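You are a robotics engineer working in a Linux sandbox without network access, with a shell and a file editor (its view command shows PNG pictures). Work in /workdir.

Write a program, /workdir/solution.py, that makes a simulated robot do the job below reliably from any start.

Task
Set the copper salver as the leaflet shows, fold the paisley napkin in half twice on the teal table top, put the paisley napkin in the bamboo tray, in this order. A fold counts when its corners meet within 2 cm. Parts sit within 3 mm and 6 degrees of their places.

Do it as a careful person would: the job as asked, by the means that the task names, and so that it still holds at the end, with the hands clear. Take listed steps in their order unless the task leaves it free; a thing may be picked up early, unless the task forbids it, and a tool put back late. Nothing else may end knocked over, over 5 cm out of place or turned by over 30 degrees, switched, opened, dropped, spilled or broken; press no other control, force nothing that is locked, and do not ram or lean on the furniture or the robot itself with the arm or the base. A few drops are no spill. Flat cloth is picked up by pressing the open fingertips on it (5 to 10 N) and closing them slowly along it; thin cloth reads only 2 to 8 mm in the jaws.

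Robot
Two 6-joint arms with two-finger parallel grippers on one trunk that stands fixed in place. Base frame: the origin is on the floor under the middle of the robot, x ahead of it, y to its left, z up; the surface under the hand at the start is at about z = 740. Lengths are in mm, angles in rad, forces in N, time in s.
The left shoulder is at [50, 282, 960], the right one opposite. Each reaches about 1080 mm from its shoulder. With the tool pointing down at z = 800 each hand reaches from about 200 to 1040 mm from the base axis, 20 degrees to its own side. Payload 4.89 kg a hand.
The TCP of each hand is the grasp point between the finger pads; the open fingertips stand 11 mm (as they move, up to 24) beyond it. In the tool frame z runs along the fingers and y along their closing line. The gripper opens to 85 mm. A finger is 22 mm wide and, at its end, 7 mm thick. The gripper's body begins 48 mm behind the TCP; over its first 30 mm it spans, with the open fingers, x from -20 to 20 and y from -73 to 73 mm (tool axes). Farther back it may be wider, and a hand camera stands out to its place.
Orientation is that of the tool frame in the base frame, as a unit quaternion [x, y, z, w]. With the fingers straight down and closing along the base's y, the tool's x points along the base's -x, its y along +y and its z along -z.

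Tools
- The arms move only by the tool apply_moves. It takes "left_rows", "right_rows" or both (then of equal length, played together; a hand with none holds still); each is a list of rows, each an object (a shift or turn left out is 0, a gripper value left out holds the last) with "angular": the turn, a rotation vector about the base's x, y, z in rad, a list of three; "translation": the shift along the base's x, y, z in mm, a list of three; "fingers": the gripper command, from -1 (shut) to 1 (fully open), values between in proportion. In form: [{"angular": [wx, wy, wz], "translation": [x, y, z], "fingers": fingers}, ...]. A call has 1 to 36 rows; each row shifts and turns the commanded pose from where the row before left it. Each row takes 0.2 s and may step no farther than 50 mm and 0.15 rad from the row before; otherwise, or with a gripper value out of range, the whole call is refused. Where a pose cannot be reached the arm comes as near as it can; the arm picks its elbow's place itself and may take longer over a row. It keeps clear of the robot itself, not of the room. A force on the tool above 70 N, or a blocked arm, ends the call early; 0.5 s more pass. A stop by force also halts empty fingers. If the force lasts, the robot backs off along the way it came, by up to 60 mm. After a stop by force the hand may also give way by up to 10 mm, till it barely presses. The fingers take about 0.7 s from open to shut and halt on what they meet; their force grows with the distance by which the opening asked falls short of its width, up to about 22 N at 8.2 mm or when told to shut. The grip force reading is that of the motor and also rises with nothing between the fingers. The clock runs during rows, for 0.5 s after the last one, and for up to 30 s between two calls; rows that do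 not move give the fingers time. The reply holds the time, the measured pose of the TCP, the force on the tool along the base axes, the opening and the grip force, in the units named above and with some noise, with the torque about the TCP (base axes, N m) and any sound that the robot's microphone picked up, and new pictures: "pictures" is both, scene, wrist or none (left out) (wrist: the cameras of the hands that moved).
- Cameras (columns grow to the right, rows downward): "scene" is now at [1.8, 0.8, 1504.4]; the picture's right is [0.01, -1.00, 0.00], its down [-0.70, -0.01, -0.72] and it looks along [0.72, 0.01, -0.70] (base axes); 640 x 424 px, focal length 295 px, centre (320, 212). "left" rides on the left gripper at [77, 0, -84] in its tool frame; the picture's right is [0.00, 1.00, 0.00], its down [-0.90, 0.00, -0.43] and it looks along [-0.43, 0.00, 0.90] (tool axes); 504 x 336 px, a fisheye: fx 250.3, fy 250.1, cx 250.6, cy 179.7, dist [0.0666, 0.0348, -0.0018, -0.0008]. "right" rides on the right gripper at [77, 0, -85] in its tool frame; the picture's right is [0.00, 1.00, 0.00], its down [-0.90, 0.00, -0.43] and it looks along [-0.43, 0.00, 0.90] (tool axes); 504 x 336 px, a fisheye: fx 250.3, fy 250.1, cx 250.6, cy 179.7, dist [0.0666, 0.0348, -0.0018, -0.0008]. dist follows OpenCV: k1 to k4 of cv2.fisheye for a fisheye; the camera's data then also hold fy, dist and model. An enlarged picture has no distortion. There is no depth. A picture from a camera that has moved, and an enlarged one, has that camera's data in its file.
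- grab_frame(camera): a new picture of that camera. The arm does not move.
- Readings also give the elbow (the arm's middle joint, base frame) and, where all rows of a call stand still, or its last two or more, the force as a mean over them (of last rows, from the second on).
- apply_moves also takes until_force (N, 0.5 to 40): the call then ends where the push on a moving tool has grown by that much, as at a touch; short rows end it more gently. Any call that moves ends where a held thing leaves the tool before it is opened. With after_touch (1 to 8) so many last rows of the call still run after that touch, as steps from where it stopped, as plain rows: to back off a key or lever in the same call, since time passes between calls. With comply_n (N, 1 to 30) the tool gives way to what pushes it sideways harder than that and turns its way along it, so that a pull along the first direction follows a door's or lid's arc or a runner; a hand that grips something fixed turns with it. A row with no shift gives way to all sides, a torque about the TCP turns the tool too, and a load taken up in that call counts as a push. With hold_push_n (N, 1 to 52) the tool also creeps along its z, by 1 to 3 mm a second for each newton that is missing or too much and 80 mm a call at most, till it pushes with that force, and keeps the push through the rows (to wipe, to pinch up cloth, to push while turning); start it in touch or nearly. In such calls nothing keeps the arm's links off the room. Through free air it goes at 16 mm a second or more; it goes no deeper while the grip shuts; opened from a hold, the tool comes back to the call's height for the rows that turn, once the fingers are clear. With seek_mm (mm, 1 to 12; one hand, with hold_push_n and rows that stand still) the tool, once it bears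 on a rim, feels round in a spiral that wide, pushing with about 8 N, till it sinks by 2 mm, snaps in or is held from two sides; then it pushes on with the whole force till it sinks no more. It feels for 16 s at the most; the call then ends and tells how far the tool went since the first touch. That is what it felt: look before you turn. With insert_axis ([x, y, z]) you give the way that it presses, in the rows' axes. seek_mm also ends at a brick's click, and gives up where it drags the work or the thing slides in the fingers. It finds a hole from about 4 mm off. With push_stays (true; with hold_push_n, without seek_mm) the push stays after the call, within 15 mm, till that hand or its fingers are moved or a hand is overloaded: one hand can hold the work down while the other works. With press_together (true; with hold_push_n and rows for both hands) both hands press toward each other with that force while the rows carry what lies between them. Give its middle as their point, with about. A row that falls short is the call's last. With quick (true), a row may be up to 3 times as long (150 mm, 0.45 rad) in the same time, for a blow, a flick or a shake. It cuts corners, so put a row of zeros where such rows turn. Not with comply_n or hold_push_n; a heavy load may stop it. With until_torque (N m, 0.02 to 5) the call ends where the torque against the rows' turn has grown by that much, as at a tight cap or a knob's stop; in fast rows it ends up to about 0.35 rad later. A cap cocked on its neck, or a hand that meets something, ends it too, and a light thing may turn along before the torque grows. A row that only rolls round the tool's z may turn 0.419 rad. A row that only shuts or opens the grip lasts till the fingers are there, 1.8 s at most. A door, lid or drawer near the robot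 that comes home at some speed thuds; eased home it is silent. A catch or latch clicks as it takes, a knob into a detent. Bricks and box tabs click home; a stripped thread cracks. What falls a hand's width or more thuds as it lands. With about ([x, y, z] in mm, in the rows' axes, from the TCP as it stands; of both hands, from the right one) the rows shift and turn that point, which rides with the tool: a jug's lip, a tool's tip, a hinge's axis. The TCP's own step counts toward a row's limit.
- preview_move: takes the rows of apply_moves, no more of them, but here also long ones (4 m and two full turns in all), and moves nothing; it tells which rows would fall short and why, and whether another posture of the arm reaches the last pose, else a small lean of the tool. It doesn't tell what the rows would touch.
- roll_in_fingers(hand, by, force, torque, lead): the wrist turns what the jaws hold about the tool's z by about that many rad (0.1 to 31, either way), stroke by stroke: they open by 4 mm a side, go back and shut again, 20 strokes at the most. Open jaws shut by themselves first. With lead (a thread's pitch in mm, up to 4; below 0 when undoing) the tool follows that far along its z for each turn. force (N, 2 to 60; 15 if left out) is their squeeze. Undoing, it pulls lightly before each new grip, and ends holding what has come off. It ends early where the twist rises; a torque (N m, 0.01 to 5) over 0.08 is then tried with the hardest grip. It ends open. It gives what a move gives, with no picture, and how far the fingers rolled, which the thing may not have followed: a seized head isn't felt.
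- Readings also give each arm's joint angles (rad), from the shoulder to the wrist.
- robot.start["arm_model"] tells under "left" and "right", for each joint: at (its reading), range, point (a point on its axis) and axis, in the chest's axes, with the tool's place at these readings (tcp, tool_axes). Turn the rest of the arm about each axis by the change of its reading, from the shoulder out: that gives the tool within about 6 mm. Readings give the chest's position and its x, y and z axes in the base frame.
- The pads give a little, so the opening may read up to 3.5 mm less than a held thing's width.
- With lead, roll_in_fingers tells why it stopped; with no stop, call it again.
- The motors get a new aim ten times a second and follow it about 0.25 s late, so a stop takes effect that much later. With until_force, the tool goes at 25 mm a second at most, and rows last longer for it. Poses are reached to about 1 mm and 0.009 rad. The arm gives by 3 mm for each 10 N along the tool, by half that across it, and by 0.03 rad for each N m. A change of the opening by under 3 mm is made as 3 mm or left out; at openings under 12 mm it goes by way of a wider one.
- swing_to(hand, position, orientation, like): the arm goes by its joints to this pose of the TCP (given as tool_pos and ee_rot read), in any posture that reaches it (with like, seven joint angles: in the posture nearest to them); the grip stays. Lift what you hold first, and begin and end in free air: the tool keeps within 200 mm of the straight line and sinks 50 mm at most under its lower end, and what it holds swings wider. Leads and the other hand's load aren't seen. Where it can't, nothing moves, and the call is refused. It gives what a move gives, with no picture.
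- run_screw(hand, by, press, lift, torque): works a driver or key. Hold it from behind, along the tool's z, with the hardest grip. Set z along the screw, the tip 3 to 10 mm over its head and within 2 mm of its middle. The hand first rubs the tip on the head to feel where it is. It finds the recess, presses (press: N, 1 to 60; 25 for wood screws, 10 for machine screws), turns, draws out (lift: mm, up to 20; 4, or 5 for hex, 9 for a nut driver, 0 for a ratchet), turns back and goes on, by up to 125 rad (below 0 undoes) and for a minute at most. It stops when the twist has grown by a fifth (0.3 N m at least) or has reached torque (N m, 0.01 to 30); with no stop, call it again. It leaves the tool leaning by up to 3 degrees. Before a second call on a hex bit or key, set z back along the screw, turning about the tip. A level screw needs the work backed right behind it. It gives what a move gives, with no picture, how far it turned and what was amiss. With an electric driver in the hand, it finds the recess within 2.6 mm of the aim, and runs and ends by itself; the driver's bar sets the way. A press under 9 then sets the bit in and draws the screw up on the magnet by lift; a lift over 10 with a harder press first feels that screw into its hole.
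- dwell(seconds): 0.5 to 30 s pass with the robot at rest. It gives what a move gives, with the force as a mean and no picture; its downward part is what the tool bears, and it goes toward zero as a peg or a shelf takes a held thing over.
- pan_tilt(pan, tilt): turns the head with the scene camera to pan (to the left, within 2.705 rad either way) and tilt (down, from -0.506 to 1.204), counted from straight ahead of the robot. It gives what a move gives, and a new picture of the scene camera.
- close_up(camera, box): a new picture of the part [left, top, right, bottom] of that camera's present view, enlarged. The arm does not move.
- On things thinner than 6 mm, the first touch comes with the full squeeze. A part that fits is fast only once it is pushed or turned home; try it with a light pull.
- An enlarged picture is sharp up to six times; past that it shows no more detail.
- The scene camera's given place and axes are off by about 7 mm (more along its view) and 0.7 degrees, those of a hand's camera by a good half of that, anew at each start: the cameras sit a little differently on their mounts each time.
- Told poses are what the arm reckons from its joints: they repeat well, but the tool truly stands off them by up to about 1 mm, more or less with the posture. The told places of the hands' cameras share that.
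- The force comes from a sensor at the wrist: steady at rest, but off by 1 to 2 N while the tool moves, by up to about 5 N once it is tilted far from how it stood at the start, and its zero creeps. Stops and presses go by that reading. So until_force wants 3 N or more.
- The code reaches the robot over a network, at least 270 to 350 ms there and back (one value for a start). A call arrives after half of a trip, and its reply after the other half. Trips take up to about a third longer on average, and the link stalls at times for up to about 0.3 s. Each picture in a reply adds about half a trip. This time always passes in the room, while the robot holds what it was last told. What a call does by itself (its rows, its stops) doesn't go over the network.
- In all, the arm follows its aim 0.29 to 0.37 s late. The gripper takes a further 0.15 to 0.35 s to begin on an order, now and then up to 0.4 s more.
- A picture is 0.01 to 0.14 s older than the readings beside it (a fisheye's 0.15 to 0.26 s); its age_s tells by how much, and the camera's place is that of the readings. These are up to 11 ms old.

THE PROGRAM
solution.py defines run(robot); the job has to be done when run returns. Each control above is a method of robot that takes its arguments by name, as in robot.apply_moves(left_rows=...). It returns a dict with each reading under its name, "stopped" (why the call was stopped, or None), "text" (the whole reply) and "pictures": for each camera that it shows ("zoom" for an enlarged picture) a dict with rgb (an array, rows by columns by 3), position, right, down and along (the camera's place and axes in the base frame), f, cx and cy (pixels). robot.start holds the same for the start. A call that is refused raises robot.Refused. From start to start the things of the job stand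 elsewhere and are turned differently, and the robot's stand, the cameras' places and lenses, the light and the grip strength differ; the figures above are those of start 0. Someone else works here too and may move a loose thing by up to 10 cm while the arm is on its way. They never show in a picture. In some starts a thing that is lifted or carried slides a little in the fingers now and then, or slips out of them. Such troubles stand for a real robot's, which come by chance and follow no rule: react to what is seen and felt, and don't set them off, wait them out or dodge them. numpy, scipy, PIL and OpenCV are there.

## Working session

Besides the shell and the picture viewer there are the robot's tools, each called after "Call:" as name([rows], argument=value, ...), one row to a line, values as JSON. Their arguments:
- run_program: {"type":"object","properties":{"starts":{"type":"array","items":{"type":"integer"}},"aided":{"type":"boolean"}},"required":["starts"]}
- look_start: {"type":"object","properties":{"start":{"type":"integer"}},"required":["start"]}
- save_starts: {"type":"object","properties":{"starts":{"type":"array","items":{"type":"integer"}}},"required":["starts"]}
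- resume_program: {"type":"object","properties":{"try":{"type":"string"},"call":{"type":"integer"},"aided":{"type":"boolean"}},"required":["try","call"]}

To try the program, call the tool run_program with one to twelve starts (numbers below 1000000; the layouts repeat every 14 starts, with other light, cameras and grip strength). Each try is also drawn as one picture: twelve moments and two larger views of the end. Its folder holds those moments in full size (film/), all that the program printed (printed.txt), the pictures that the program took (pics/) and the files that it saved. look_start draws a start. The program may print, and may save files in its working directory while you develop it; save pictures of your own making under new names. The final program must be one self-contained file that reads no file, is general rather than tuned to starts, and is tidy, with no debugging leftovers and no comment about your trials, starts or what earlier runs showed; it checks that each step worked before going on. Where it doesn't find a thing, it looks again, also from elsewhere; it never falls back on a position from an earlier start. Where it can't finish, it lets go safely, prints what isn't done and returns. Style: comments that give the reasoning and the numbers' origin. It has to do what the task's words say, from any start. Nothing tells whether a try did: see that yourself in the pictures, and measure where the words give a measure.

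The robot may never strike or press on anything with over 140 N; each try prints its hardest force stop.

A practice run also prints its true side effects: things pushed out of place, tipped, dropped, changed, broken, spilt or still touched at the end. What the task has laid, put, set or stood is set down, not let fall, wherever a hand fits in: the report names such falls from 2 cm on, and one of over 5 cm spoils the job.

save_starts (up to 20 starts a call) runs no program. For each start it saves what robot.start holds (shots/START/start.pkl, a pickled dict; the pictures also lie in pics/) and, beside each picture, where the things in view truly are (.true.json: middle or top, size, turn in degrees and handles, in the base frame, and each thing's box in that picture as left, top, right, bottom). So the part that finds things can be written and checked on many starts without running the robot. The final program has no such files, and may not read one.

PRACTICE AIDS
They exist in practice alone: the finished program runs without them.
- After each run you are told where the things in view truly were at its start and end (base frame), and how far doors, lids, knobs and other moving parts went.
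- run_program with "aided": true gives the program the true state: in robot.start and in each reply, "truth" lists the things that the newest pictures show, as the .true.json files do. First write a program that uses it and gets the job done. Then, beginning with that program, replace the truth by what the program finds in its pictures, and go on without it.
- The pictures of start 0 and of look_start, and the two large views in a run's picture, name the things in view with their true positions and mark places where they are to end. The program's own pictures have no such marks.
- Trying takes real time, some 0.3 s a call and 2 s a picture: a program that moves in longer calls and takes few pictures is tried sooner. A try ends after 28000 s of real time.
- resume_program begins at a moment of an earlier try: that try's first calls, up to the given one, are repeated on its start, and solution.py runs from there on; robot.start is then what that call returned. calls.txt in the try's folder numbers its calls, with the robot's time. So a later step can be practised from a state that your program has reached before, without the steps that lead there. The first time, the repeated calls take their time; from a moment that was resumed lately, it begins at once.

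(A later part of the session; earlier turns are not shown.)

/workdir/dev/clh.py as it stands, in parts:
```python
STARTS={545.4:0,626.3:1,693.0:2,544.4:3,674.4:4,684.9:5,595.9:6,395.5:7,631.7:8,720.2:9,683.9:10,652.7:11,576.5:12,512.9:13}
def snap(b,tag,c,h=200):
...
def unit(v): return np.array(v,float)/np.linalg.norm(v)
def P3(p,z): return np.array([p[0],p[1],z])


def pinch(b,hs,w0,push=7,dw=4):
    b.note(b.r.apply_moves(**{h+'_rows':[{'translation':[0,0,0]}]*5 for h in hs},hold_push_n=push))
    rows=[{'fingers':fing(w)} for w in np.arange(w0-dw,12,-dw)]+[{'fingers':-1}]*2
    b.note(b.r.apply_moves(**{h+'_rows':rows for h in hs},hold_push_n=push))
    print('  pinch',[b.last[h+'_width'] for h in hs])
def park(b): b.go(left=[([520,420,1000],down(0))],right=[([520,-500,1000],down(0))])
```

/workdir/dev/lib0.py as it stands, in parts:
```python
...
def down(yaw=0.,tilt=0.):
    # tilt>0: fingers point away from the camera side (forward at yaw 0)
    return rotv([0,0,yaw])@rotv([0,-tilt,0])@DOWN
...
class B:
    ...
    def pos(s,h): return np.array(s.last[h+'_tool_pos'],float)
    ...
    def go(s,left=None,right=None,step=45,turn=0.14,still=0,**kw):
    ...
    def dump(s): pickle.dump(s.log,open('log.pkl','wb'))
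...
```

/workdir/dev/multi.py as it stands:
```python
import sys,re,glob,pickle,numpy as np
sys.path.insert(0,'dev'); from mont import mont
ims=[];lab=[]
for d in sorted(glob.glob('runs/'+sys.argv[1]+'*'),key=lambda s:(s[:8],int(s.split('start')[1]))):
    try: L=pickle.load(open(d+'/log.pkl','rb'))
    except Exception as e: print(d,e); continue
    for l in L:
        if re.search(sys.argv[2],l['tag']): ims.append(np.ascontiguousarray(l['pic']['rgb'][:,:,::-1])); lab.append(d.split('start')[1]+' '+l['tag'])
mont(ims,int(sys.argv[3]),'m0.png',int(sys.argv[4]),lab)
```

Call:
run_program(starts=[0,5,6,13], aided=true)

```text
start 0: the program ran to its end; ended at 69 s after 23 calls; force stops 0; side effects: none; picture: runs/012_start0/film.png
truly, at the start (base frame, mm): glass holder middle [730.0, 412.0, 760.0], turned 16.0 degrees; guest glass middle [853.0, 381.0, 780.0], turned 100.0 degrees; glass holder middle [740.0, 170.0, 760.0], turned 85.0 degrees; guest glass middle [657.0, 194.0, 780.0], turned -88.0 degrees; sugar pot middle [726.0, 67.0, 760.0], turned 111.0 degrees; sugar pot lid middle [628.0, 111.0, 755.0], turned 106.0 degrees; paisley napkin middle [830.0, -179.0, 740.0], its own corners [[651.0, -4.0, 741.0], [658.0, -347.0, 741.0], [1000.0, -347.0, 741.0], [993.0, -3.0, 741.0]], 100% lying open; teal table top top [963.0, -150.0, 740.0], turned -90.0 degrees; guest basket top [866.0, -507.0, 745.0], turned -89.0 degrees; copper salver middle [878.0, 180.0, 746.0], turned -90.0 degrees
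truly, at the end (base frame, mm): glass holder middle [730.0, 412.0, 760.0], turned 16.0 degrees; guest glass middle [853.0, 381.0, 780.0], turned 100.0 degrees; glass holder middle [740.0, 170.0, 760.0], turned 85.0 degrees; guest glass middle [657.0, 194.0, 780.0], turned -88.0 degrees; sugar pot middle [726.0, 67.0, 760.0], turned 111.0 degrees; sugar pot lid middle [628.0, 111.0, 755.0], turned 106.0 degrees; paisley napkin middle [730.0, -168.0, 747.0], its own corners [[788.0, -8.0, 741.0], [821.0, -276.0, 741.0], [841.0, -296.0, 741.0], [825.0, -73.0, 743.0]], 44% lying open; teal table top top [963.0, -150.0, 740.0], turned -90.0 degrees; guest basket top [866.0, -507.0, 745.0], turned -89.0 degrees; bamboo tray middle [866.0, -507.0, 754.0], turned -89.0 degrees
variant 0 {'two': 1, 'W1': 64, 'W2': 64, 't1': 0.3}
  pinch [2.8, 5.3]
# hang1 [[790, 9, 770], [794, -327, 759], [816, -349, 771], [837, -27, 773]] top 922.0 open 0.15 d03 59 d12 33 max 359
# fold1 [[769, 13, 741], [795, -331, 741], [810, -347, 741], [800, -19, 741]] top 766.0 open 0.5 d03 45 d12 22 max 362
left hand would fall short: row 7, 8, 9 (row 7: the arm would meet the other arm; short by 47.0 mm and 0.035 rad; another posture of the arm reaches the last pose)
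{'left': array([ 648.50015496, -171.21198808]), 'right': array([ 767.50002779, -171.03801166])} [ 638.5 -126.7  888.4] [ 766.9 -170.2  775.3]
  pinch [0.0, 3.1]
# hang2 [[788, -9, 741], [817, -289, 741], [837, -307, 741], [824, -71, 741]] top 779.0 open 0.46 d03 72 d12 27 max 302
# fold2 [[788, -8, 741], [821, -276, 741], [841, -296, 741], [825, -73, 743]] top 783.0 open 0.44 d03 75 d12 28 max 293

start 5: the program ran to its end; ended at 71 s after 23 calls; force stops 0; side effects: none; picture: runs/012_start5/film.png
truly, at the start (base frame, mm): glass holder middle [881.0, 468.0, 760.0], turned 50.0 degrees; guest glass middle [641.0, 350.0, 780.0], turned -92.0 degrees; glass holder middle [733.0, 305.0, 760.0], turned 88.0 degrees; guest glass middle [659.0, 516.0, 780.0], turned 135.0 degrees; sugar pot middle [742.0, 187.0, 760.0], turned -117.0 degrees; sugar pot lid middle [635.0, 200.0, 755.0], turned -88.0 degrees; paisley napkin middle [858.0, -87.0, 740.0], its own corners [[676.0, 85.0, 741.0], [690.0, -259.0, 741.0], [1031.0, -251.0, 741.0], [1017.0, 92.0, 741.0]], 100% lying open; teal table top top [963.0, -50.0, 740.0], turned -90.0 degrees; guest basket top [783.0, -419.0, 745.0], turned -91.0 degrees; copper salver middle [878.0, 280.0, 746.0], turned -90.0 degrees; bamboo tray middle [783.0, -419.0, 754.0], turned -91.0 degrees
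truly, at the end (base frame, mm): glass holder middle [881.0, 468.0, 760.0], turned 50.0 degrees; guest glass middle [641.0, 350.0, 780.0], turned -92.0 degrees; glass holder middle [733.0, 305.0, 760.0], turned 88.0 degrees; guest glass middle [659.0, 516.0, 780.0], turned 135.0 degrees; sugar pot middle [742.0, 187.0, 760.0], turned -117.0 degrees; sugar pot lid middle [635.0, 200.0, 755.0], turned -88.0 degrees; paisley napkin middle [740.0, -91.0, 746.0], its own corners [[810.0, 63.0, 741.0], [821.0, -225.0, 741.0], [831.0, -234.0, 742.0], [830.0, 43.0, 741.0]], 45% lying open; teal table top top [963.0, -50.0, 740.0], turned -90.0 degrees; guest basket top [783.0, -419.0, 745.0], turned -91.0 degrees; bamboo tray middle [783.0, -419.0, 754.0], turned -91.0 degrees
variant 5 {'two': 1}
  pinch [2.0, 6.4]
# hang1 [[805, 90, 751], [803, -249, 756], [865, -262, 797], [808, 68, 748]] top 918.0 open 0.16 d03 22 d12 75 max 360
# fold1 [[794, 90, 741], [804, -250, 741], [811, -268, 741], [813, 75, 741]] top 762.0 open 0.51 d03 24 d12 19 max 358
left hand would fall short: row 6, 7, 8 (row 6: the arm would meet the other arm; short by 34.0 mm and 0.017 rad; another posture of the arm reaches the last pose)
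{'left': array([660.53505857, -91.43837848]), 'right': array([779.50628636, -88.82170924])} [651.9 -59.  887.4] [778.8 -89.6 773.3]
  pinch [0.0, 10.4]
# hang2 [[810, 63, 741], [821, -224, 741], [830, -239, 741], [828, 44, 741]] top 771.0 open 0.44 d03 26 d12 17 max 303
# fold2 [[810, 63, 741], [821, -225, 741], [831, -234, 742], [830, 43, 741]] top 773.0 open 0.45 d03 28 d12 13 max 298

start 6: the program ran to its end; ended at 66 s after 20 calls; force stops 0; side effects: none; picture: runs/012_start6/film.png
truly, at the start (base frame, mm): glass holder middle [686.0, 448.0, 760.0], turned 107.0 degrees; guest glass middle [783.0, 547.0, 780.0], turned 114.0 degrees; glass holder middle [751.0, 348.0, 760.0], turned 87.0 degrees; guest glass middle [631.0, 284.0, 780.0], turned -144.0 degrees; sugar pot middle [748.0, 164.0, 760.0], turned -95.0 degrees; sugar pot lid middle [658.0, 193.0, 755.0], turned -97.0 degrees; paisley napkin middle [788.0, -70.0, 740.0], its own corners [[606.0, 102.0, 741.0], [620.0, -241.0, 741.0], [961.0, -235.0, 741.0], [947.0, 109.0, 741.0]], 100% lying open; teal table top top [963.0, -50.0, 740.0], turned -90.0 degrees; guest basket top [875.0, -435.0, 745.0], turned -82.0 degrees; copper salver middle [878.0, 280.0, 746.0], turned -90.0 degrees; bamboo tray middle [875.0, -435.0, 754.0], turned -82.0 degrees
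truly, at the end (base frame, mm): glass holder middle [686.0, 448.0, 760.0], turned 107.0 degrees; guest glass middle [783.0, 547.0, 780.0], turned 114.0 degrees; glass holder middle [751.0, 348.0, 760.0], turned 87.0 degrees; guest glass middle [631.0, 284.0, 780.0], turned -144.0 degrees; sugar pot middle [748.0, 164.0, 760.0], turned -95.0 degrees; sugar pot lid middle [658.0, 193.0, 755.0], turned -97.0 degrees; paisley napkin middle [704.0, -162.0, 749.0], its own corners [[741.0, -45.0, 741.0], [730.0, -80.0, 741.0], [772.0, -80.0, 741.0], [730.0, -61.0, 741.0]], 26% lying open; teal table top top [963.0, -50.0, 740.0], turned -90.0 degrees; guest basket top [875.0, -435.0, 745.0], turned -82.0 degrees; bamboo tray middle [875.0, -435.0, 754.0], turned -82.0 degrees
variant 6 {'t1': 0, 'W2': 70}
  pinch [2.4, 8.0]
# hang1 [[775, 115, 752], [769, -219, 756], [797, -249, 787], [779, 89, 748]] top 917.0 open 0.14 d03 27 d12 51 max 366
# fold1 [[780, 120, 741], [795, -224, 741], [820, -236, 741], [769, 97, 741]] top 777.0 open 0.49 d03 25 d12 28 max 358
  pinch [3.2]
# hang2 [[722, -26, 746], [729, -74, 750], [759, -59, 744], [723, -45, 754]] top 939.0 open 0.12 d03 21 d12 34 max 50
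# fold2 [[741, -45, 741], [730, -80, 741], [772, -80, 741], [730, -61, 741]] top 786.0 open 0.26 d03 19 d12 42 max 47

start 13: the program ran to its end; ended at 58 s after 20 calls; force stops 0; side effects: none; picture: runs/012_start13/film.png
truly, at the start (base frame, mm): glass holder middle [893.0, 524.0, 760.0], turned 155.0 degrees; guest glass middle [688.0, 351.0, 780.0], turned -88.0 degrees; glass holder middle [792.0, 409.0, 760.0], turned 171.0 degrees; guest glass middle [730.0, 264.0, 780.0], turned 105.0 degrees; sugar pot middle [788.0, 170.0, 760.0], turned -106.0 degrees; sugar pot lid middle [697.0, 166.0, 755.0], turned -118.0 degrees; paisley napkin middle [889.0, -87.0, 740.0], its own corners [[711.0, 89.0, 741.0], [717.0, -254.0, 741.0], [1058.0, -255.0, 741.0], [1052.0, 88.0, 741.0]], 100% lying open; teal table top top [1013.0, -50.0, 740.0], turned -90.0 degrees; guest basket top [930.0, -466.0, 745.0], turned -95.0 degrees
truly, at the end (base frame, mm): glass holder middle [893.0, 524.0, 760.0], turned 155.0 degrees; guest glass middle [688.0, 351.0, 780.0], turned -88.0 degrees; glass holder middle [792.0, 409.0, 760.0], turned 171.0 degrees; guest glass middle [730.0, 264.0, 780.0], turned 105.0 degrees; sugar pot middle [788.0, 170.0, 760.0], turned -106.0 degrees; sugar pot lid middle [697.0, 166.0, 755.0], turned -118.0 degrees; paisley napkin middle [777.0, -22.0, 754.0], its own corners [[777.0, 85.0, 741.0], [895.0, -167.0, 741.0], [828.0, -77.0, 741.0], [792.0, -29.0, 741.0]], 27% lying open; teal table top top [1013.0, -50.0, 740.0], turned -90.0 degrees; guest basket top [930.0, -466.0, 745.0], turned -95.0 degrees
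variant 13 {'W1': 48, 'far': 65, 'sg': 1}
  pinch [2.1, 2.1]
# hang1 [[850, 92, 751], [854, -251, 755], [850, -263, 769], [864, 78, 749]] top 916.0 open 0.11 d03 20 d12 19 max 355
# fold1 [[844, 89, 741], [842, -253, 741], [837, -266, 742], [856, 77, 741]] top 774.0 open 0.51 d03 17 d12 14 max 355
  pinch [2.1]
# hang2 [[777, 81, 741], [845, -241, 747], [828, -89, 748], [800, -53, 768]] top 922.0 open 0.24 d03 139 d12 153 max 329
# fold2 [[777, 85, 741], [895, -167, 741], [828, -77, 741], [792, -29, 741]] top 787.0 open 0.27 d03 115 d12 112 max 278
```

```bash
cd /workdir; python3 dev/multi.py 012 '.' 4 380
```

```text
(no output)
```

View /workdir/m0.png

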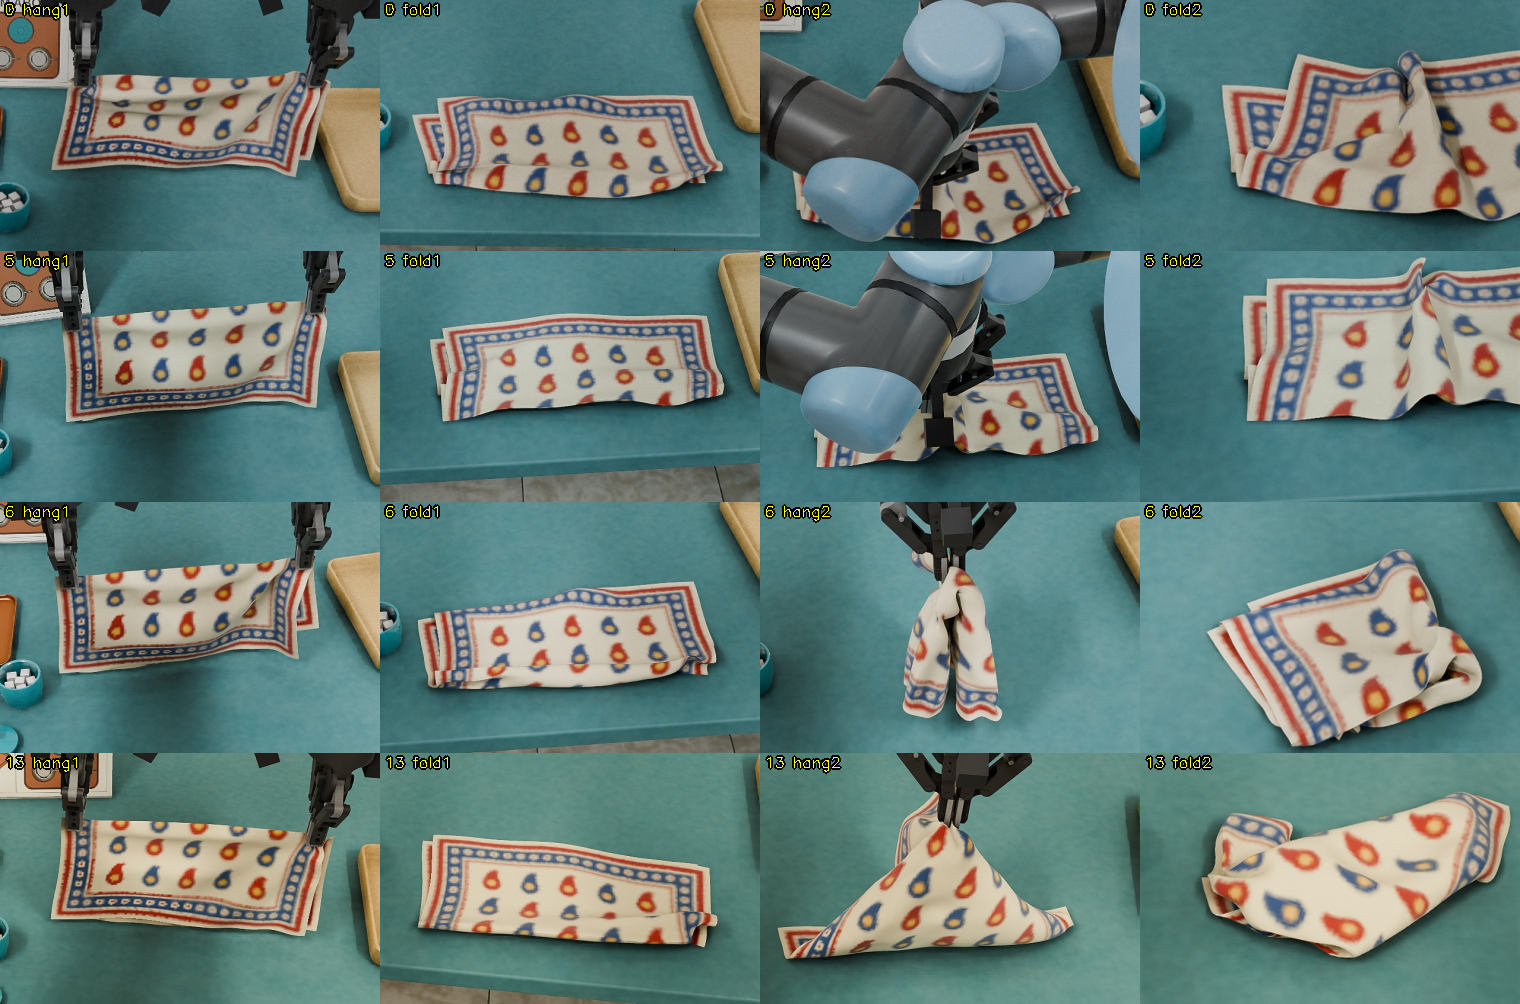

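```bash
cd /workdir
cat > dev/f1.py <<'E'
def fold1(b,C,edge,V):
    u=unit((C[3]+C[2]-C[0]-C[1])[:2]); v=np.array([-u[1],u[0]]); a=np.arctan2(u[1],u[0])
    W=V['W']; H={'left':(1,0,3),'right':(-1,1,2)}; o=V.get('o',8); pv=V.get('pv',18)
    G={h:C[i,:2]+(o+W/2)*u-s*pv*v for h,(s,i,j) in H.items()}
    R0={h:down(a-s*np.pi/2) for h,(s,i,j) in H.items()}
    b.go(**{h:[(P3(G[h],900),R0[h],W),(P3(G[h],770),None)] for h in H},still=1)
    pinch(b,list(H),W,push=V.get('push',9))
    back=max(0,min(C[0,0],C[1,0])+171-(edge+35))
    b.go(**{h:[(P3(G[h]+s*u,z),None) for s,z in [(0,790),(-back*.3,825),(-back+50,860)]] for h in H},step=15,still=1)
    D=snap(b,'drag',P3((C[0]+C[2])/2-[100,0,0],760),260)
    m=o+W+V.get('dm',0)
    E={h:D[j,:2]-m*u-s*v*pv for h,(s,i,j) in H.items()}
    zr=764+V.get('z',8); L=171-m
    b.go(**{h:[(P3(E[h]+s*u,z),None) for s,z in [(-L,764+L*.9),(-L/2,764+L*.72),(-18,764+40),(0,zr)]] for h in H},step=15,still=1)
    b.go(**{h:[(None,None,V.get('open',60))] for h in H},still=3)
    snap(b,'open',P3((D[2]+D[3])/2-[85,0,0],750),230)
    zc=740+1+20+V['comb']
    b.go(**{h:[(P3(E[h],zc),None),(P3(E[h]+u*(m+35),zc),None)] for h in H},step=8)
    b.go(**{h:[(b.pos(h)+[0,0,90],None)] for h in H},step=15)
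    park(b)
    return snap(b,'fold1',P3((D[2]+D[3])/2-[85,0,0],750),230),u,v,a
def run(robot):
    b=B(robot); b.P0=robot.start['pictures']['scene']
    n=STARTS[robot.start['left_tool_pos'][0]]; V=VAR[n]; print('variant',n,V)
    tr={t['name']:t for t in robot.start['truth']}
    C=np.array(tr['paisley napkin']['own_corners']); edge=tr['teal table top']['top'][0]-365
    try: fold1(b,C,edge,V)
    finally: b.dump()
E
cat > dev/var.py <<'E'
VAR={0:dict(W=50,comb=3),5:dict(W=50,comb=6),6:dict(W=44,comb=3,o=5),12:dict(W=44,comb=5,o=5,z=20),4:dict(W=56,comb=4),9:dict(W=46,comb=4,o=0,push=10)}
E
cat dev/lib0.py dev/var.py dev/clh.py dev/f1.py > solution.py
```

```text
(no output)
```

Call:
run_program(starts=[0,4,5,6,9,12], aided=true)

```text
start 0: the program ran to its end; ended at 37 s after 12 calls; force stops 0; side effects: none; picture: runs/013_start0/film.png
truly, at the start (base frame, mm): glass holder middle [730.0, 412.0, 760.0], turned 16.0 degrees; guest glass middle [853.0, 381.0, 780.0], turned 100.0 degrees; glass holder middle [740.0, 170.0, 760.0], turned 85.0 degrees; guest glass middle [657.0, 194.0, 780.0], turned -88.0 degrees; sugar pot middle [726.0, 67.0, 760.0], turned 111.0 degrees; sugar pot lid middle [628.0, 111.0, 755.0], turned 106.0 degrees; paisley napkin middle [830.0, -179.0, 740.0], its own corners [[651.0, -4.0, 741.0], [658.0, -347.0, 741.0], [1000.0, -347.0, 741.0], [993.0, -3.0, 741.0]], 100% lying open; teal table top top [963.0, -150.0, 740.0], turned -90.0 degrees; guest basket top [866.0, -507.0, 745.0], turned -89.0 degrees; copper salver middle [878.0, 180.0, 746.0], turned -90.0 degrees
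truly, at the end (base frame, mm): glass holder middle [730.0, 412.0, 760.0], turned 16.0 degrees; guest glass middle [853.0, 381.0, 780.0], turned 100.0 degrees; glass holder middle [740.0, 170.0, 760.0], turned 85.0 degrees; guest glass middle [657.0, 194.0, 780.0], turned -88.0 degrees; sugar pot middle [726.0, 67.0, 760.0], turned 111.0 degrees; sugar pot lid middle [628.0, 111.0, 755.0], turned 106.0 degrees; paisley napkin middle [721.0, -176.0, 742.0], its own corners [[810.0, -12.0, 741.0], [796.0, -334.0, 757.0], [798.0, -344.0, 741.0], [793.0, -2.0, 741.0]], 52% lying open; teal table top top [963.0, -150.0, 740.0], turned -90.0 degrees; guest basket top [866.0, -507.0, 745.0], turned -89.0 degrees; bamboo tray middle [866.0, -507.0, 754.0], turned -89.0 degrees
variant 0 {'W': 50, 'comb': 3}
  pinch [2.0, 5.6]
# drag [[539, -2, 818], [548, -344, 813], [802, -345, 741], [792, -1, 741]] top 847.0 open 0.81 d03 264 d12 264 max 439
# open [[713, -6, 742], [733, -342, 746], [794, -346, 741], [793, -2, 741]] top 760.0 open 0.5 d03 80 d12 61 max 350
# fold1 [[810, -12, 741], [796, -334, 757], [798, -344, 741], [793, -2, 741]] top 759.0 open 0.52 d03 20 d12 19 max 342

start 4: the program ran to its end; ended at 43 s after 12 calls; force stops 0; side effects: none; picture: runs/013_start4/film.png
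truly, at the start (base frame, mm): glass holder middle [809.0, 417.0, 760.0], turned -174.0 degrees; guest glass middle [634.0, 338.0, 780.0], turned -35.0 degrees; glass holder middle [749.0, 235.0, 760.0], turned 101.0 degrees; guest glass middle [668.0, 218.0, 780.0], turned -112.0 degrees; sugar pot middle [744.0, 107.0, 760.0], turned 123.0 degrees; sugar pot lid middle [642.0, 70.0, 755.0], turned -75.0 degrees; paisley napkin middle [855.0, -157.0, 740.0], its own corners [[676.0, 18.0, 741.0], [684.0, -325.0, 741.0], [1025.0, -325.0, 741.0], [1018.0, 19.0, 741.0]], 100% lying open; teal table top top [963.0, -150.0, 740.0], turned -90.0 degrees; guest basket top [893.0, -513.0, 745.0], turned -103.0 degrees; copper salver middle [878.0, 180.0, 746.0], turned -90.0 degrees
truly, at the end (base frame, mm): glass holder middle [809.0, 417.0, 760.0], turned -174.0 degrees; guest glass middle [634.0, 338.0, 780.0], turned -35.0 degrees; glass holder middle [749.0, 235.0, 760.0], turned 101.0 degrees; guest glass middle [668.0, 218.0, 780.0], turned -112.0 degrees; sugar pot middle [744.0, 107.0, 760.0], turned 123.0 degrees; sugar pot lid middle [642.0, 70.0, 755.0], turned -75.0 degrees; paisley napkin middle [721.0, -162.0, 742.0], its own corners [[744.0, 16.0, 743.0], [748.0, -324.0, 742.0], [812.0, -328.0, 741.0], [794.0, 14.0, 741.0]], 52% lying open; teal table top top [963.0, -150.0, 740.0], turned -90.0 degrees; guest basket top [893.0, -513.0, 745.0], turned -103.0 degrees
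variant 4 {'W': 56, 'comb': 4}
  pinch [2.1, 2.1]
# drag [[545, 19, 819], [551, -322, 815], [803, -327, 741], [796, 17, 741]] top 847.0 open 0.81 d03 263 d12 263 max 439
# open [[714, 15, 744], [720, -320, 743], [812, -328, 741], [794, 14, 741]] top 769.0 open 0.52 d03 80 d12 92 max 357
# fold1 [[744, 16, 743], [748, -324, 742], [812, -328, 741], [794, 14, 741]] top 761.0 open 0.52 d03 50 d12 64 max 351

start 5: the program ran to its end; ended at 40 s after 12 calls; force stops 0; side effects: none; picture: runs/013_start5/film.png
truly, at the start (base frame, mm): glass holder middle [881.0, 468.0, 760.0], turned 50.0 degrees; guest glass middle [641.0, 350.0, 780.0], turned -92.0 degrees; glass holder middle [733.0, 305.0, 760.0], turned 88.0 degrees; guest glass middle [659.0, 516.0, 780.0], turned 135.0 degrees; sugar pot middle [742.0, 187.0, 760.0], turned -117.0 degrees; sugar pot lid middle [635.0, 200.0, 755.0], turned -88.0 degrees; paisley napkin middle [858.0, -87.0, 740.0], its own corners [[676.0, 85.0, 741.0], [690.0, -259.0, 741.0], [1031.0, -251.0, 741.0], [1017.0, 92.0, 741.0]], 100% lying open; teal table top top [963.0, -50.0, 740.0], turned -90.0 degrees; guest basket top [783.0, -419.0, 745.0], turned -91.0 degrees; copper salver middle [878.0, 280.0, 746.0], turned -90.0 degrees; bamboo tray middle [783.0, -419.0, 754.0], turned -91.0 degrees
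truly, at the end (base frame, mm): glass holder middle [881.0, 468.0, 760.0], turned 50.0 degrees; guest glass middle [641.0, 350.0, 780.0], turned -92.0 degrees; glass holder middle [733.0, 305.0, 760.0], turned 88.0 degrees; guest glass middle [659.0, 516.0, 780.0], turned 135.0 degrees; sugar pot middle [742.0, 187.0, 760.0], turned -117.0 degrees; sugar pot lid middle [635.0, 200.0, 755.0], turned -88.0 degrees; paisley napkin middle [719.0, -90.0, 742.0], its own corners [[744.0, 84.0, 744.0], [737.0, -255.0, 743.0], [803.0, -257.0, 741.0], [799.0, 84.0, 741.0]], 52% lying open; teal table top top [963.0, -50.0, 740.0], turned -90.0 degrees; guest basket top [783.0, -419.0, 745.0], turned -91.0 degrees; bamboo tray middle [783.0, -419.0, 754.0], turned -91.0 degrees
variant 5 {'W': 50, 'comb': 6}
  pinch [3.6, 4.4]
# drag [[540, 82, 818], [555, -259, 813], [809, -256, 741], [794, 88, 741]] top 846.0 open 0.81 d03 265 d12 264 max 439
# open [[714, 80, 742], [738, -256, 745], [803, -257, 741], [799, 83, 741]] top 761.0 open 0.52 d03 85 d12 65 max 349
# fold1 [[744, 84, 744], [737, -255, 743], [803, -257, 741], [799, 84, 741]] top 759.0 open 0.52 d03 55 d12 66 max 346

start 6: the program ran to its end; ended at 40 s after 12 calls; force stops 0; side effects: none; picture: runs/013_start6/film.png
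truly, at the start (base frame, mm): glass holder middle [686.0, 448.0, 760.0], turned 107.0 degrees; guest glass middle [783.0, 547.0, 780.0], turned 114.0 degrees; glass holder middle [751.0, 348.0, 760.0], turned 87.0 degrees; guest glass middle [631.0, 284.0, 780.0], turned -144.0 degrees; sugar pot middle [748.0, 164.0, 760.0], turned -95.0 degrees; sugar pot lid middle [658.0, 193.0, 755.0], turned -97.0 degrees; paisley napkin middle [788.0, -70.0, 740.0], its own corners [[606.0, 102.0, 741.0], [620.0, -241.0, 741.0], [961.0, -235.0, 741.0], [947.0, 109.0, 741.0]], 100% lying open; teal table top top [963.0, -50.0, 740.0], turned -90.0 degrees; guest basket top [875.0, -435.0, 745.0], turned -82.0 degrees; copper salver middle [878.0, 280.0, 746.0], turned -90.0 degrees; bamboo tray middle [875.0, -435.0, 754.0], turned -82.0 degrees
truly, at the end (base frame, mm): glass holder middle [686.0, 448.0, 760.0], turned 107.0 degrees; guest glass middle [783.0, 547.0, 780.0], turned 114.0 degrees; glass holder middle [751.0, 348.0, 760.0], turned 87.0 degrees; guest glass middle [631.0, 284.0, 780.0], turned -144.0 degrees; sugar pot middle [748.0, 164.0, 760.0], turned -95.0 degrees; sugar pot lid middle [658.0, 193.0, 755.0], turned -97.0 degrees; paisley napkin middle [744.0, -82.0, 742.0], its own corners [[792.0, 89.0, 747.0], [735.0, -246.0, 743.0], [797.0, -261.0, 741.0], [847.0, 78.0, 741.0]], 51% lying open; teal table top top [963.0, -50.0, 740.0], turned -90.0 degrees; guest basket top [875.0, -435.0, 745.0], turned -82.0 degrees; bamboo tray middle [875.0, -435.0, 754.0], turned -82.0 degrees
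variant 6 {'W': 44, 'comb': 3, 'o': 5}
  pinch [6.8, 2.0]
# drag [[538, 101, 831], [542, -240, 817], [805, -258, 741], [811, 86, 741]] top 846.0 open 0.86 d03 288 d12 274 max 456
# open [[745, 82, 743], [733, -250, 743], [806, -259, 741], [803, 84, 741]] top 758.0 open 0.5 d03 58 d12 74 max 346
# fold1 [[792, 89, 747], [735, -246, 743], [797, -261, 741], [847, 78, 741]] top 759.0 open 0.51 d03 56 d12 64 max 350

start 9: the program ran to its end; ended at 37 s after 12 calls; force stops 0; side effects: none; picture: runs/013_start9/film.png
truly, at the start (base frame, mm): glass holder middle [867.0, 338.0, 760.0], turned 56.0 degrees; guest glass middle [669.0, 267.0, 780.0], turned -84.0 degrees; glass holder middle [750.0, 181.0, 760.0], turned 92.0 degrees; guest glass middle [653.0, 358.0, 780.0], turned 156.0 degrees; sugar pot middle [649.0, 180.0, 760.0], turned -82.0 degrees; sugar pot lid middle [650.0, 65.0, 755.0], turned 54.0 degrees; paisley napkin middle [851.0, -175.0, 740.0], its own corners [[683.0, 11.0, 741.0], [670.0, -333.0, 741.0], [1011.0, -353.0, 741.0], [1024.0, -9.0, 741.0]], 100% lying open; teal table top top [963.0, -150.0, 740.0], turned -90.0 degrees; guest basket top [839.0, -517.0, 745.0], turned -94.0 degrees; copper salver middle [878.0, 180.0, 746.0], turned -90.0 degrees
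truly, at the end (base frame, mm): glass holder middle [867.0, 338.0, 760.0], turned 56.0 degrees; guest glass middle [669.0, 267.0, 780.0], turned -84.0 degrees; glass holder middle [750.0, 181.0, 760.0], turned 92.0 degrees; guest glass middle [653.0, 358.0, 780.0], turned 156.0 degrees; sugar pot middle [649.0, 180.0, 760.0], turned -82.0 degrees; sugar pot lid middle [650.0, 65.0, 755.0], turned 54.0 degrees; paisley napkin middle [741.0, -174.0, 743.0], its own corners [[834.0, -9.0, 741.0], [805.0, -344.0, 752.0], [800.0, -348.0, 741.0], [828.0, -8.0, 741.0]], 51% lying open; teal table top top [963.0, -150.0, 740.0], turned -90.0 degrees; guest basket top [839.0, -517.0, 745.0], turned -94.0 degrees; bamboo tray middle [839.0, -517.0, 754.0], turned -94.0 degrees
variant 9 {'W': 46, 'comb': 4, 'o': 0, 'push': 10}
  pinch [5.9, 6.6]
# drag [[547, 12, 830], [534, -319, 833], [805, -345, 741], [822, -2, 741]] top 846.0 open 0.91 d03 289 d12 287 max 449
# open [[801, -9, 770], [787, -340, 757], [801, -347, 741], [821, -7, 741]] top 770.0 open 0.52 d03 35 d12 22 max 341
# fold1 [[834, -9, 741], [805, -344, 752], [800, -348, 741], [828, -8, 741]] top 758.0 open 0.51 d03 6 d12 13 max 341

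start 12: the program ran to its end; ended at 38 s after 12 calls; force stops 0; side effects: none; picture: runs/013_start12/film.png
truly, at the start (base frame, mm): glass holder middle [813.0, 332.0, 760.0], turned 154.0 degrees; guest glass middle [792.0, 436.0, 780.0], turned 169.0 degrees; glass holder middle [735.0, 219.0, 760.0], turned 89.0 degrees; guest glass middle [645.0, 157.0, 780.0], turned -143.0 degrees; sugar pot middle [738.0, 95.0, 760.0], turned 10.0 degrees; sugar pot lid middle [688.0, 311.0, 755.0], turned 112.0 degrees; paisley napkin middle [854.0, -165.0, 740.0], its own corners [[674.0, 9.0, 741.0], [683.0, -334.0, 741.0], [1025.0, -332.0, 741.0], [1016.0, 11.0, 741.0]], 100% lying open; teal table top top [963.0, -150.0, 740.0], turned -90.0 degrees; guest basket top [831.0, -522.0, 745.0], turned -110.0 degrees; bamboo tray middle [831.0, -522.0, 754.0], turned -110.0 degrees; copper salver middle [878.0, 180.0, 746.0], turned -90.0 degrees
truly, at the end (base frame, mm): glass holder middle [813.0, 332.0, 760.0], turned 154.0 degrees; guest glass middle [792.0, 436.0, 780.0], turned 169.0 degrees; glass holder middle [735.0, 219.0, 760.0], turned 89.0 degrees; guest glass middle [645.0, 157.0, 780.0], turned -143.0 degrees; sugar pot middle [738.0, 95.0, 760.0], turned 10.0 degrees; sugar pot lid middle [688.0, 311.0, 755.0], turned 112.0 degrees; paisley napkin middle [726.0, -162.0, 742.0], its own corners [[777.0, 11.0, 741.0], [747.0, -325.0, 743.0], [797.0, -334.0, 741.0], [805.0, 9.0, 741.0]], 49% lying open; teal table top top [963.0, -150.0, 740.0], turned -90.0 degrees; guest basket top [831.0, -522.0, 745.0], turned -110.0 degrees; bamboo tray middle [831.0, -522.0, 754.0], turned -110.0 degrees
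variant 12 {'W': 44, 'comb': 5, 'o': 5, 'z': 20}
  pinch [6.1, 6.1]
# drag [[537, 12, 827], [540, -327, 815], [799, -334, 741], [793, 10, 741]] top 847.0 open 0.83 d03 270 d12 269 max 442
# open [[730, 11, 741], [750, -327, 743], [800, -334, 741], [792, 10, 741]] top 759.0 open 0.51 d03 62 d12 51 max 352
# fold1 [[777, 11, 741], [747, -325, 743], [797, -334, 741], [805, 9, 741]] top 759.0 open 0.49 d03 28 d12 51 max 346
```

```bash
cd /workdir; python3 dev/multi.py 013 'open|fold1' 4 380
```

```text
(no output)
```

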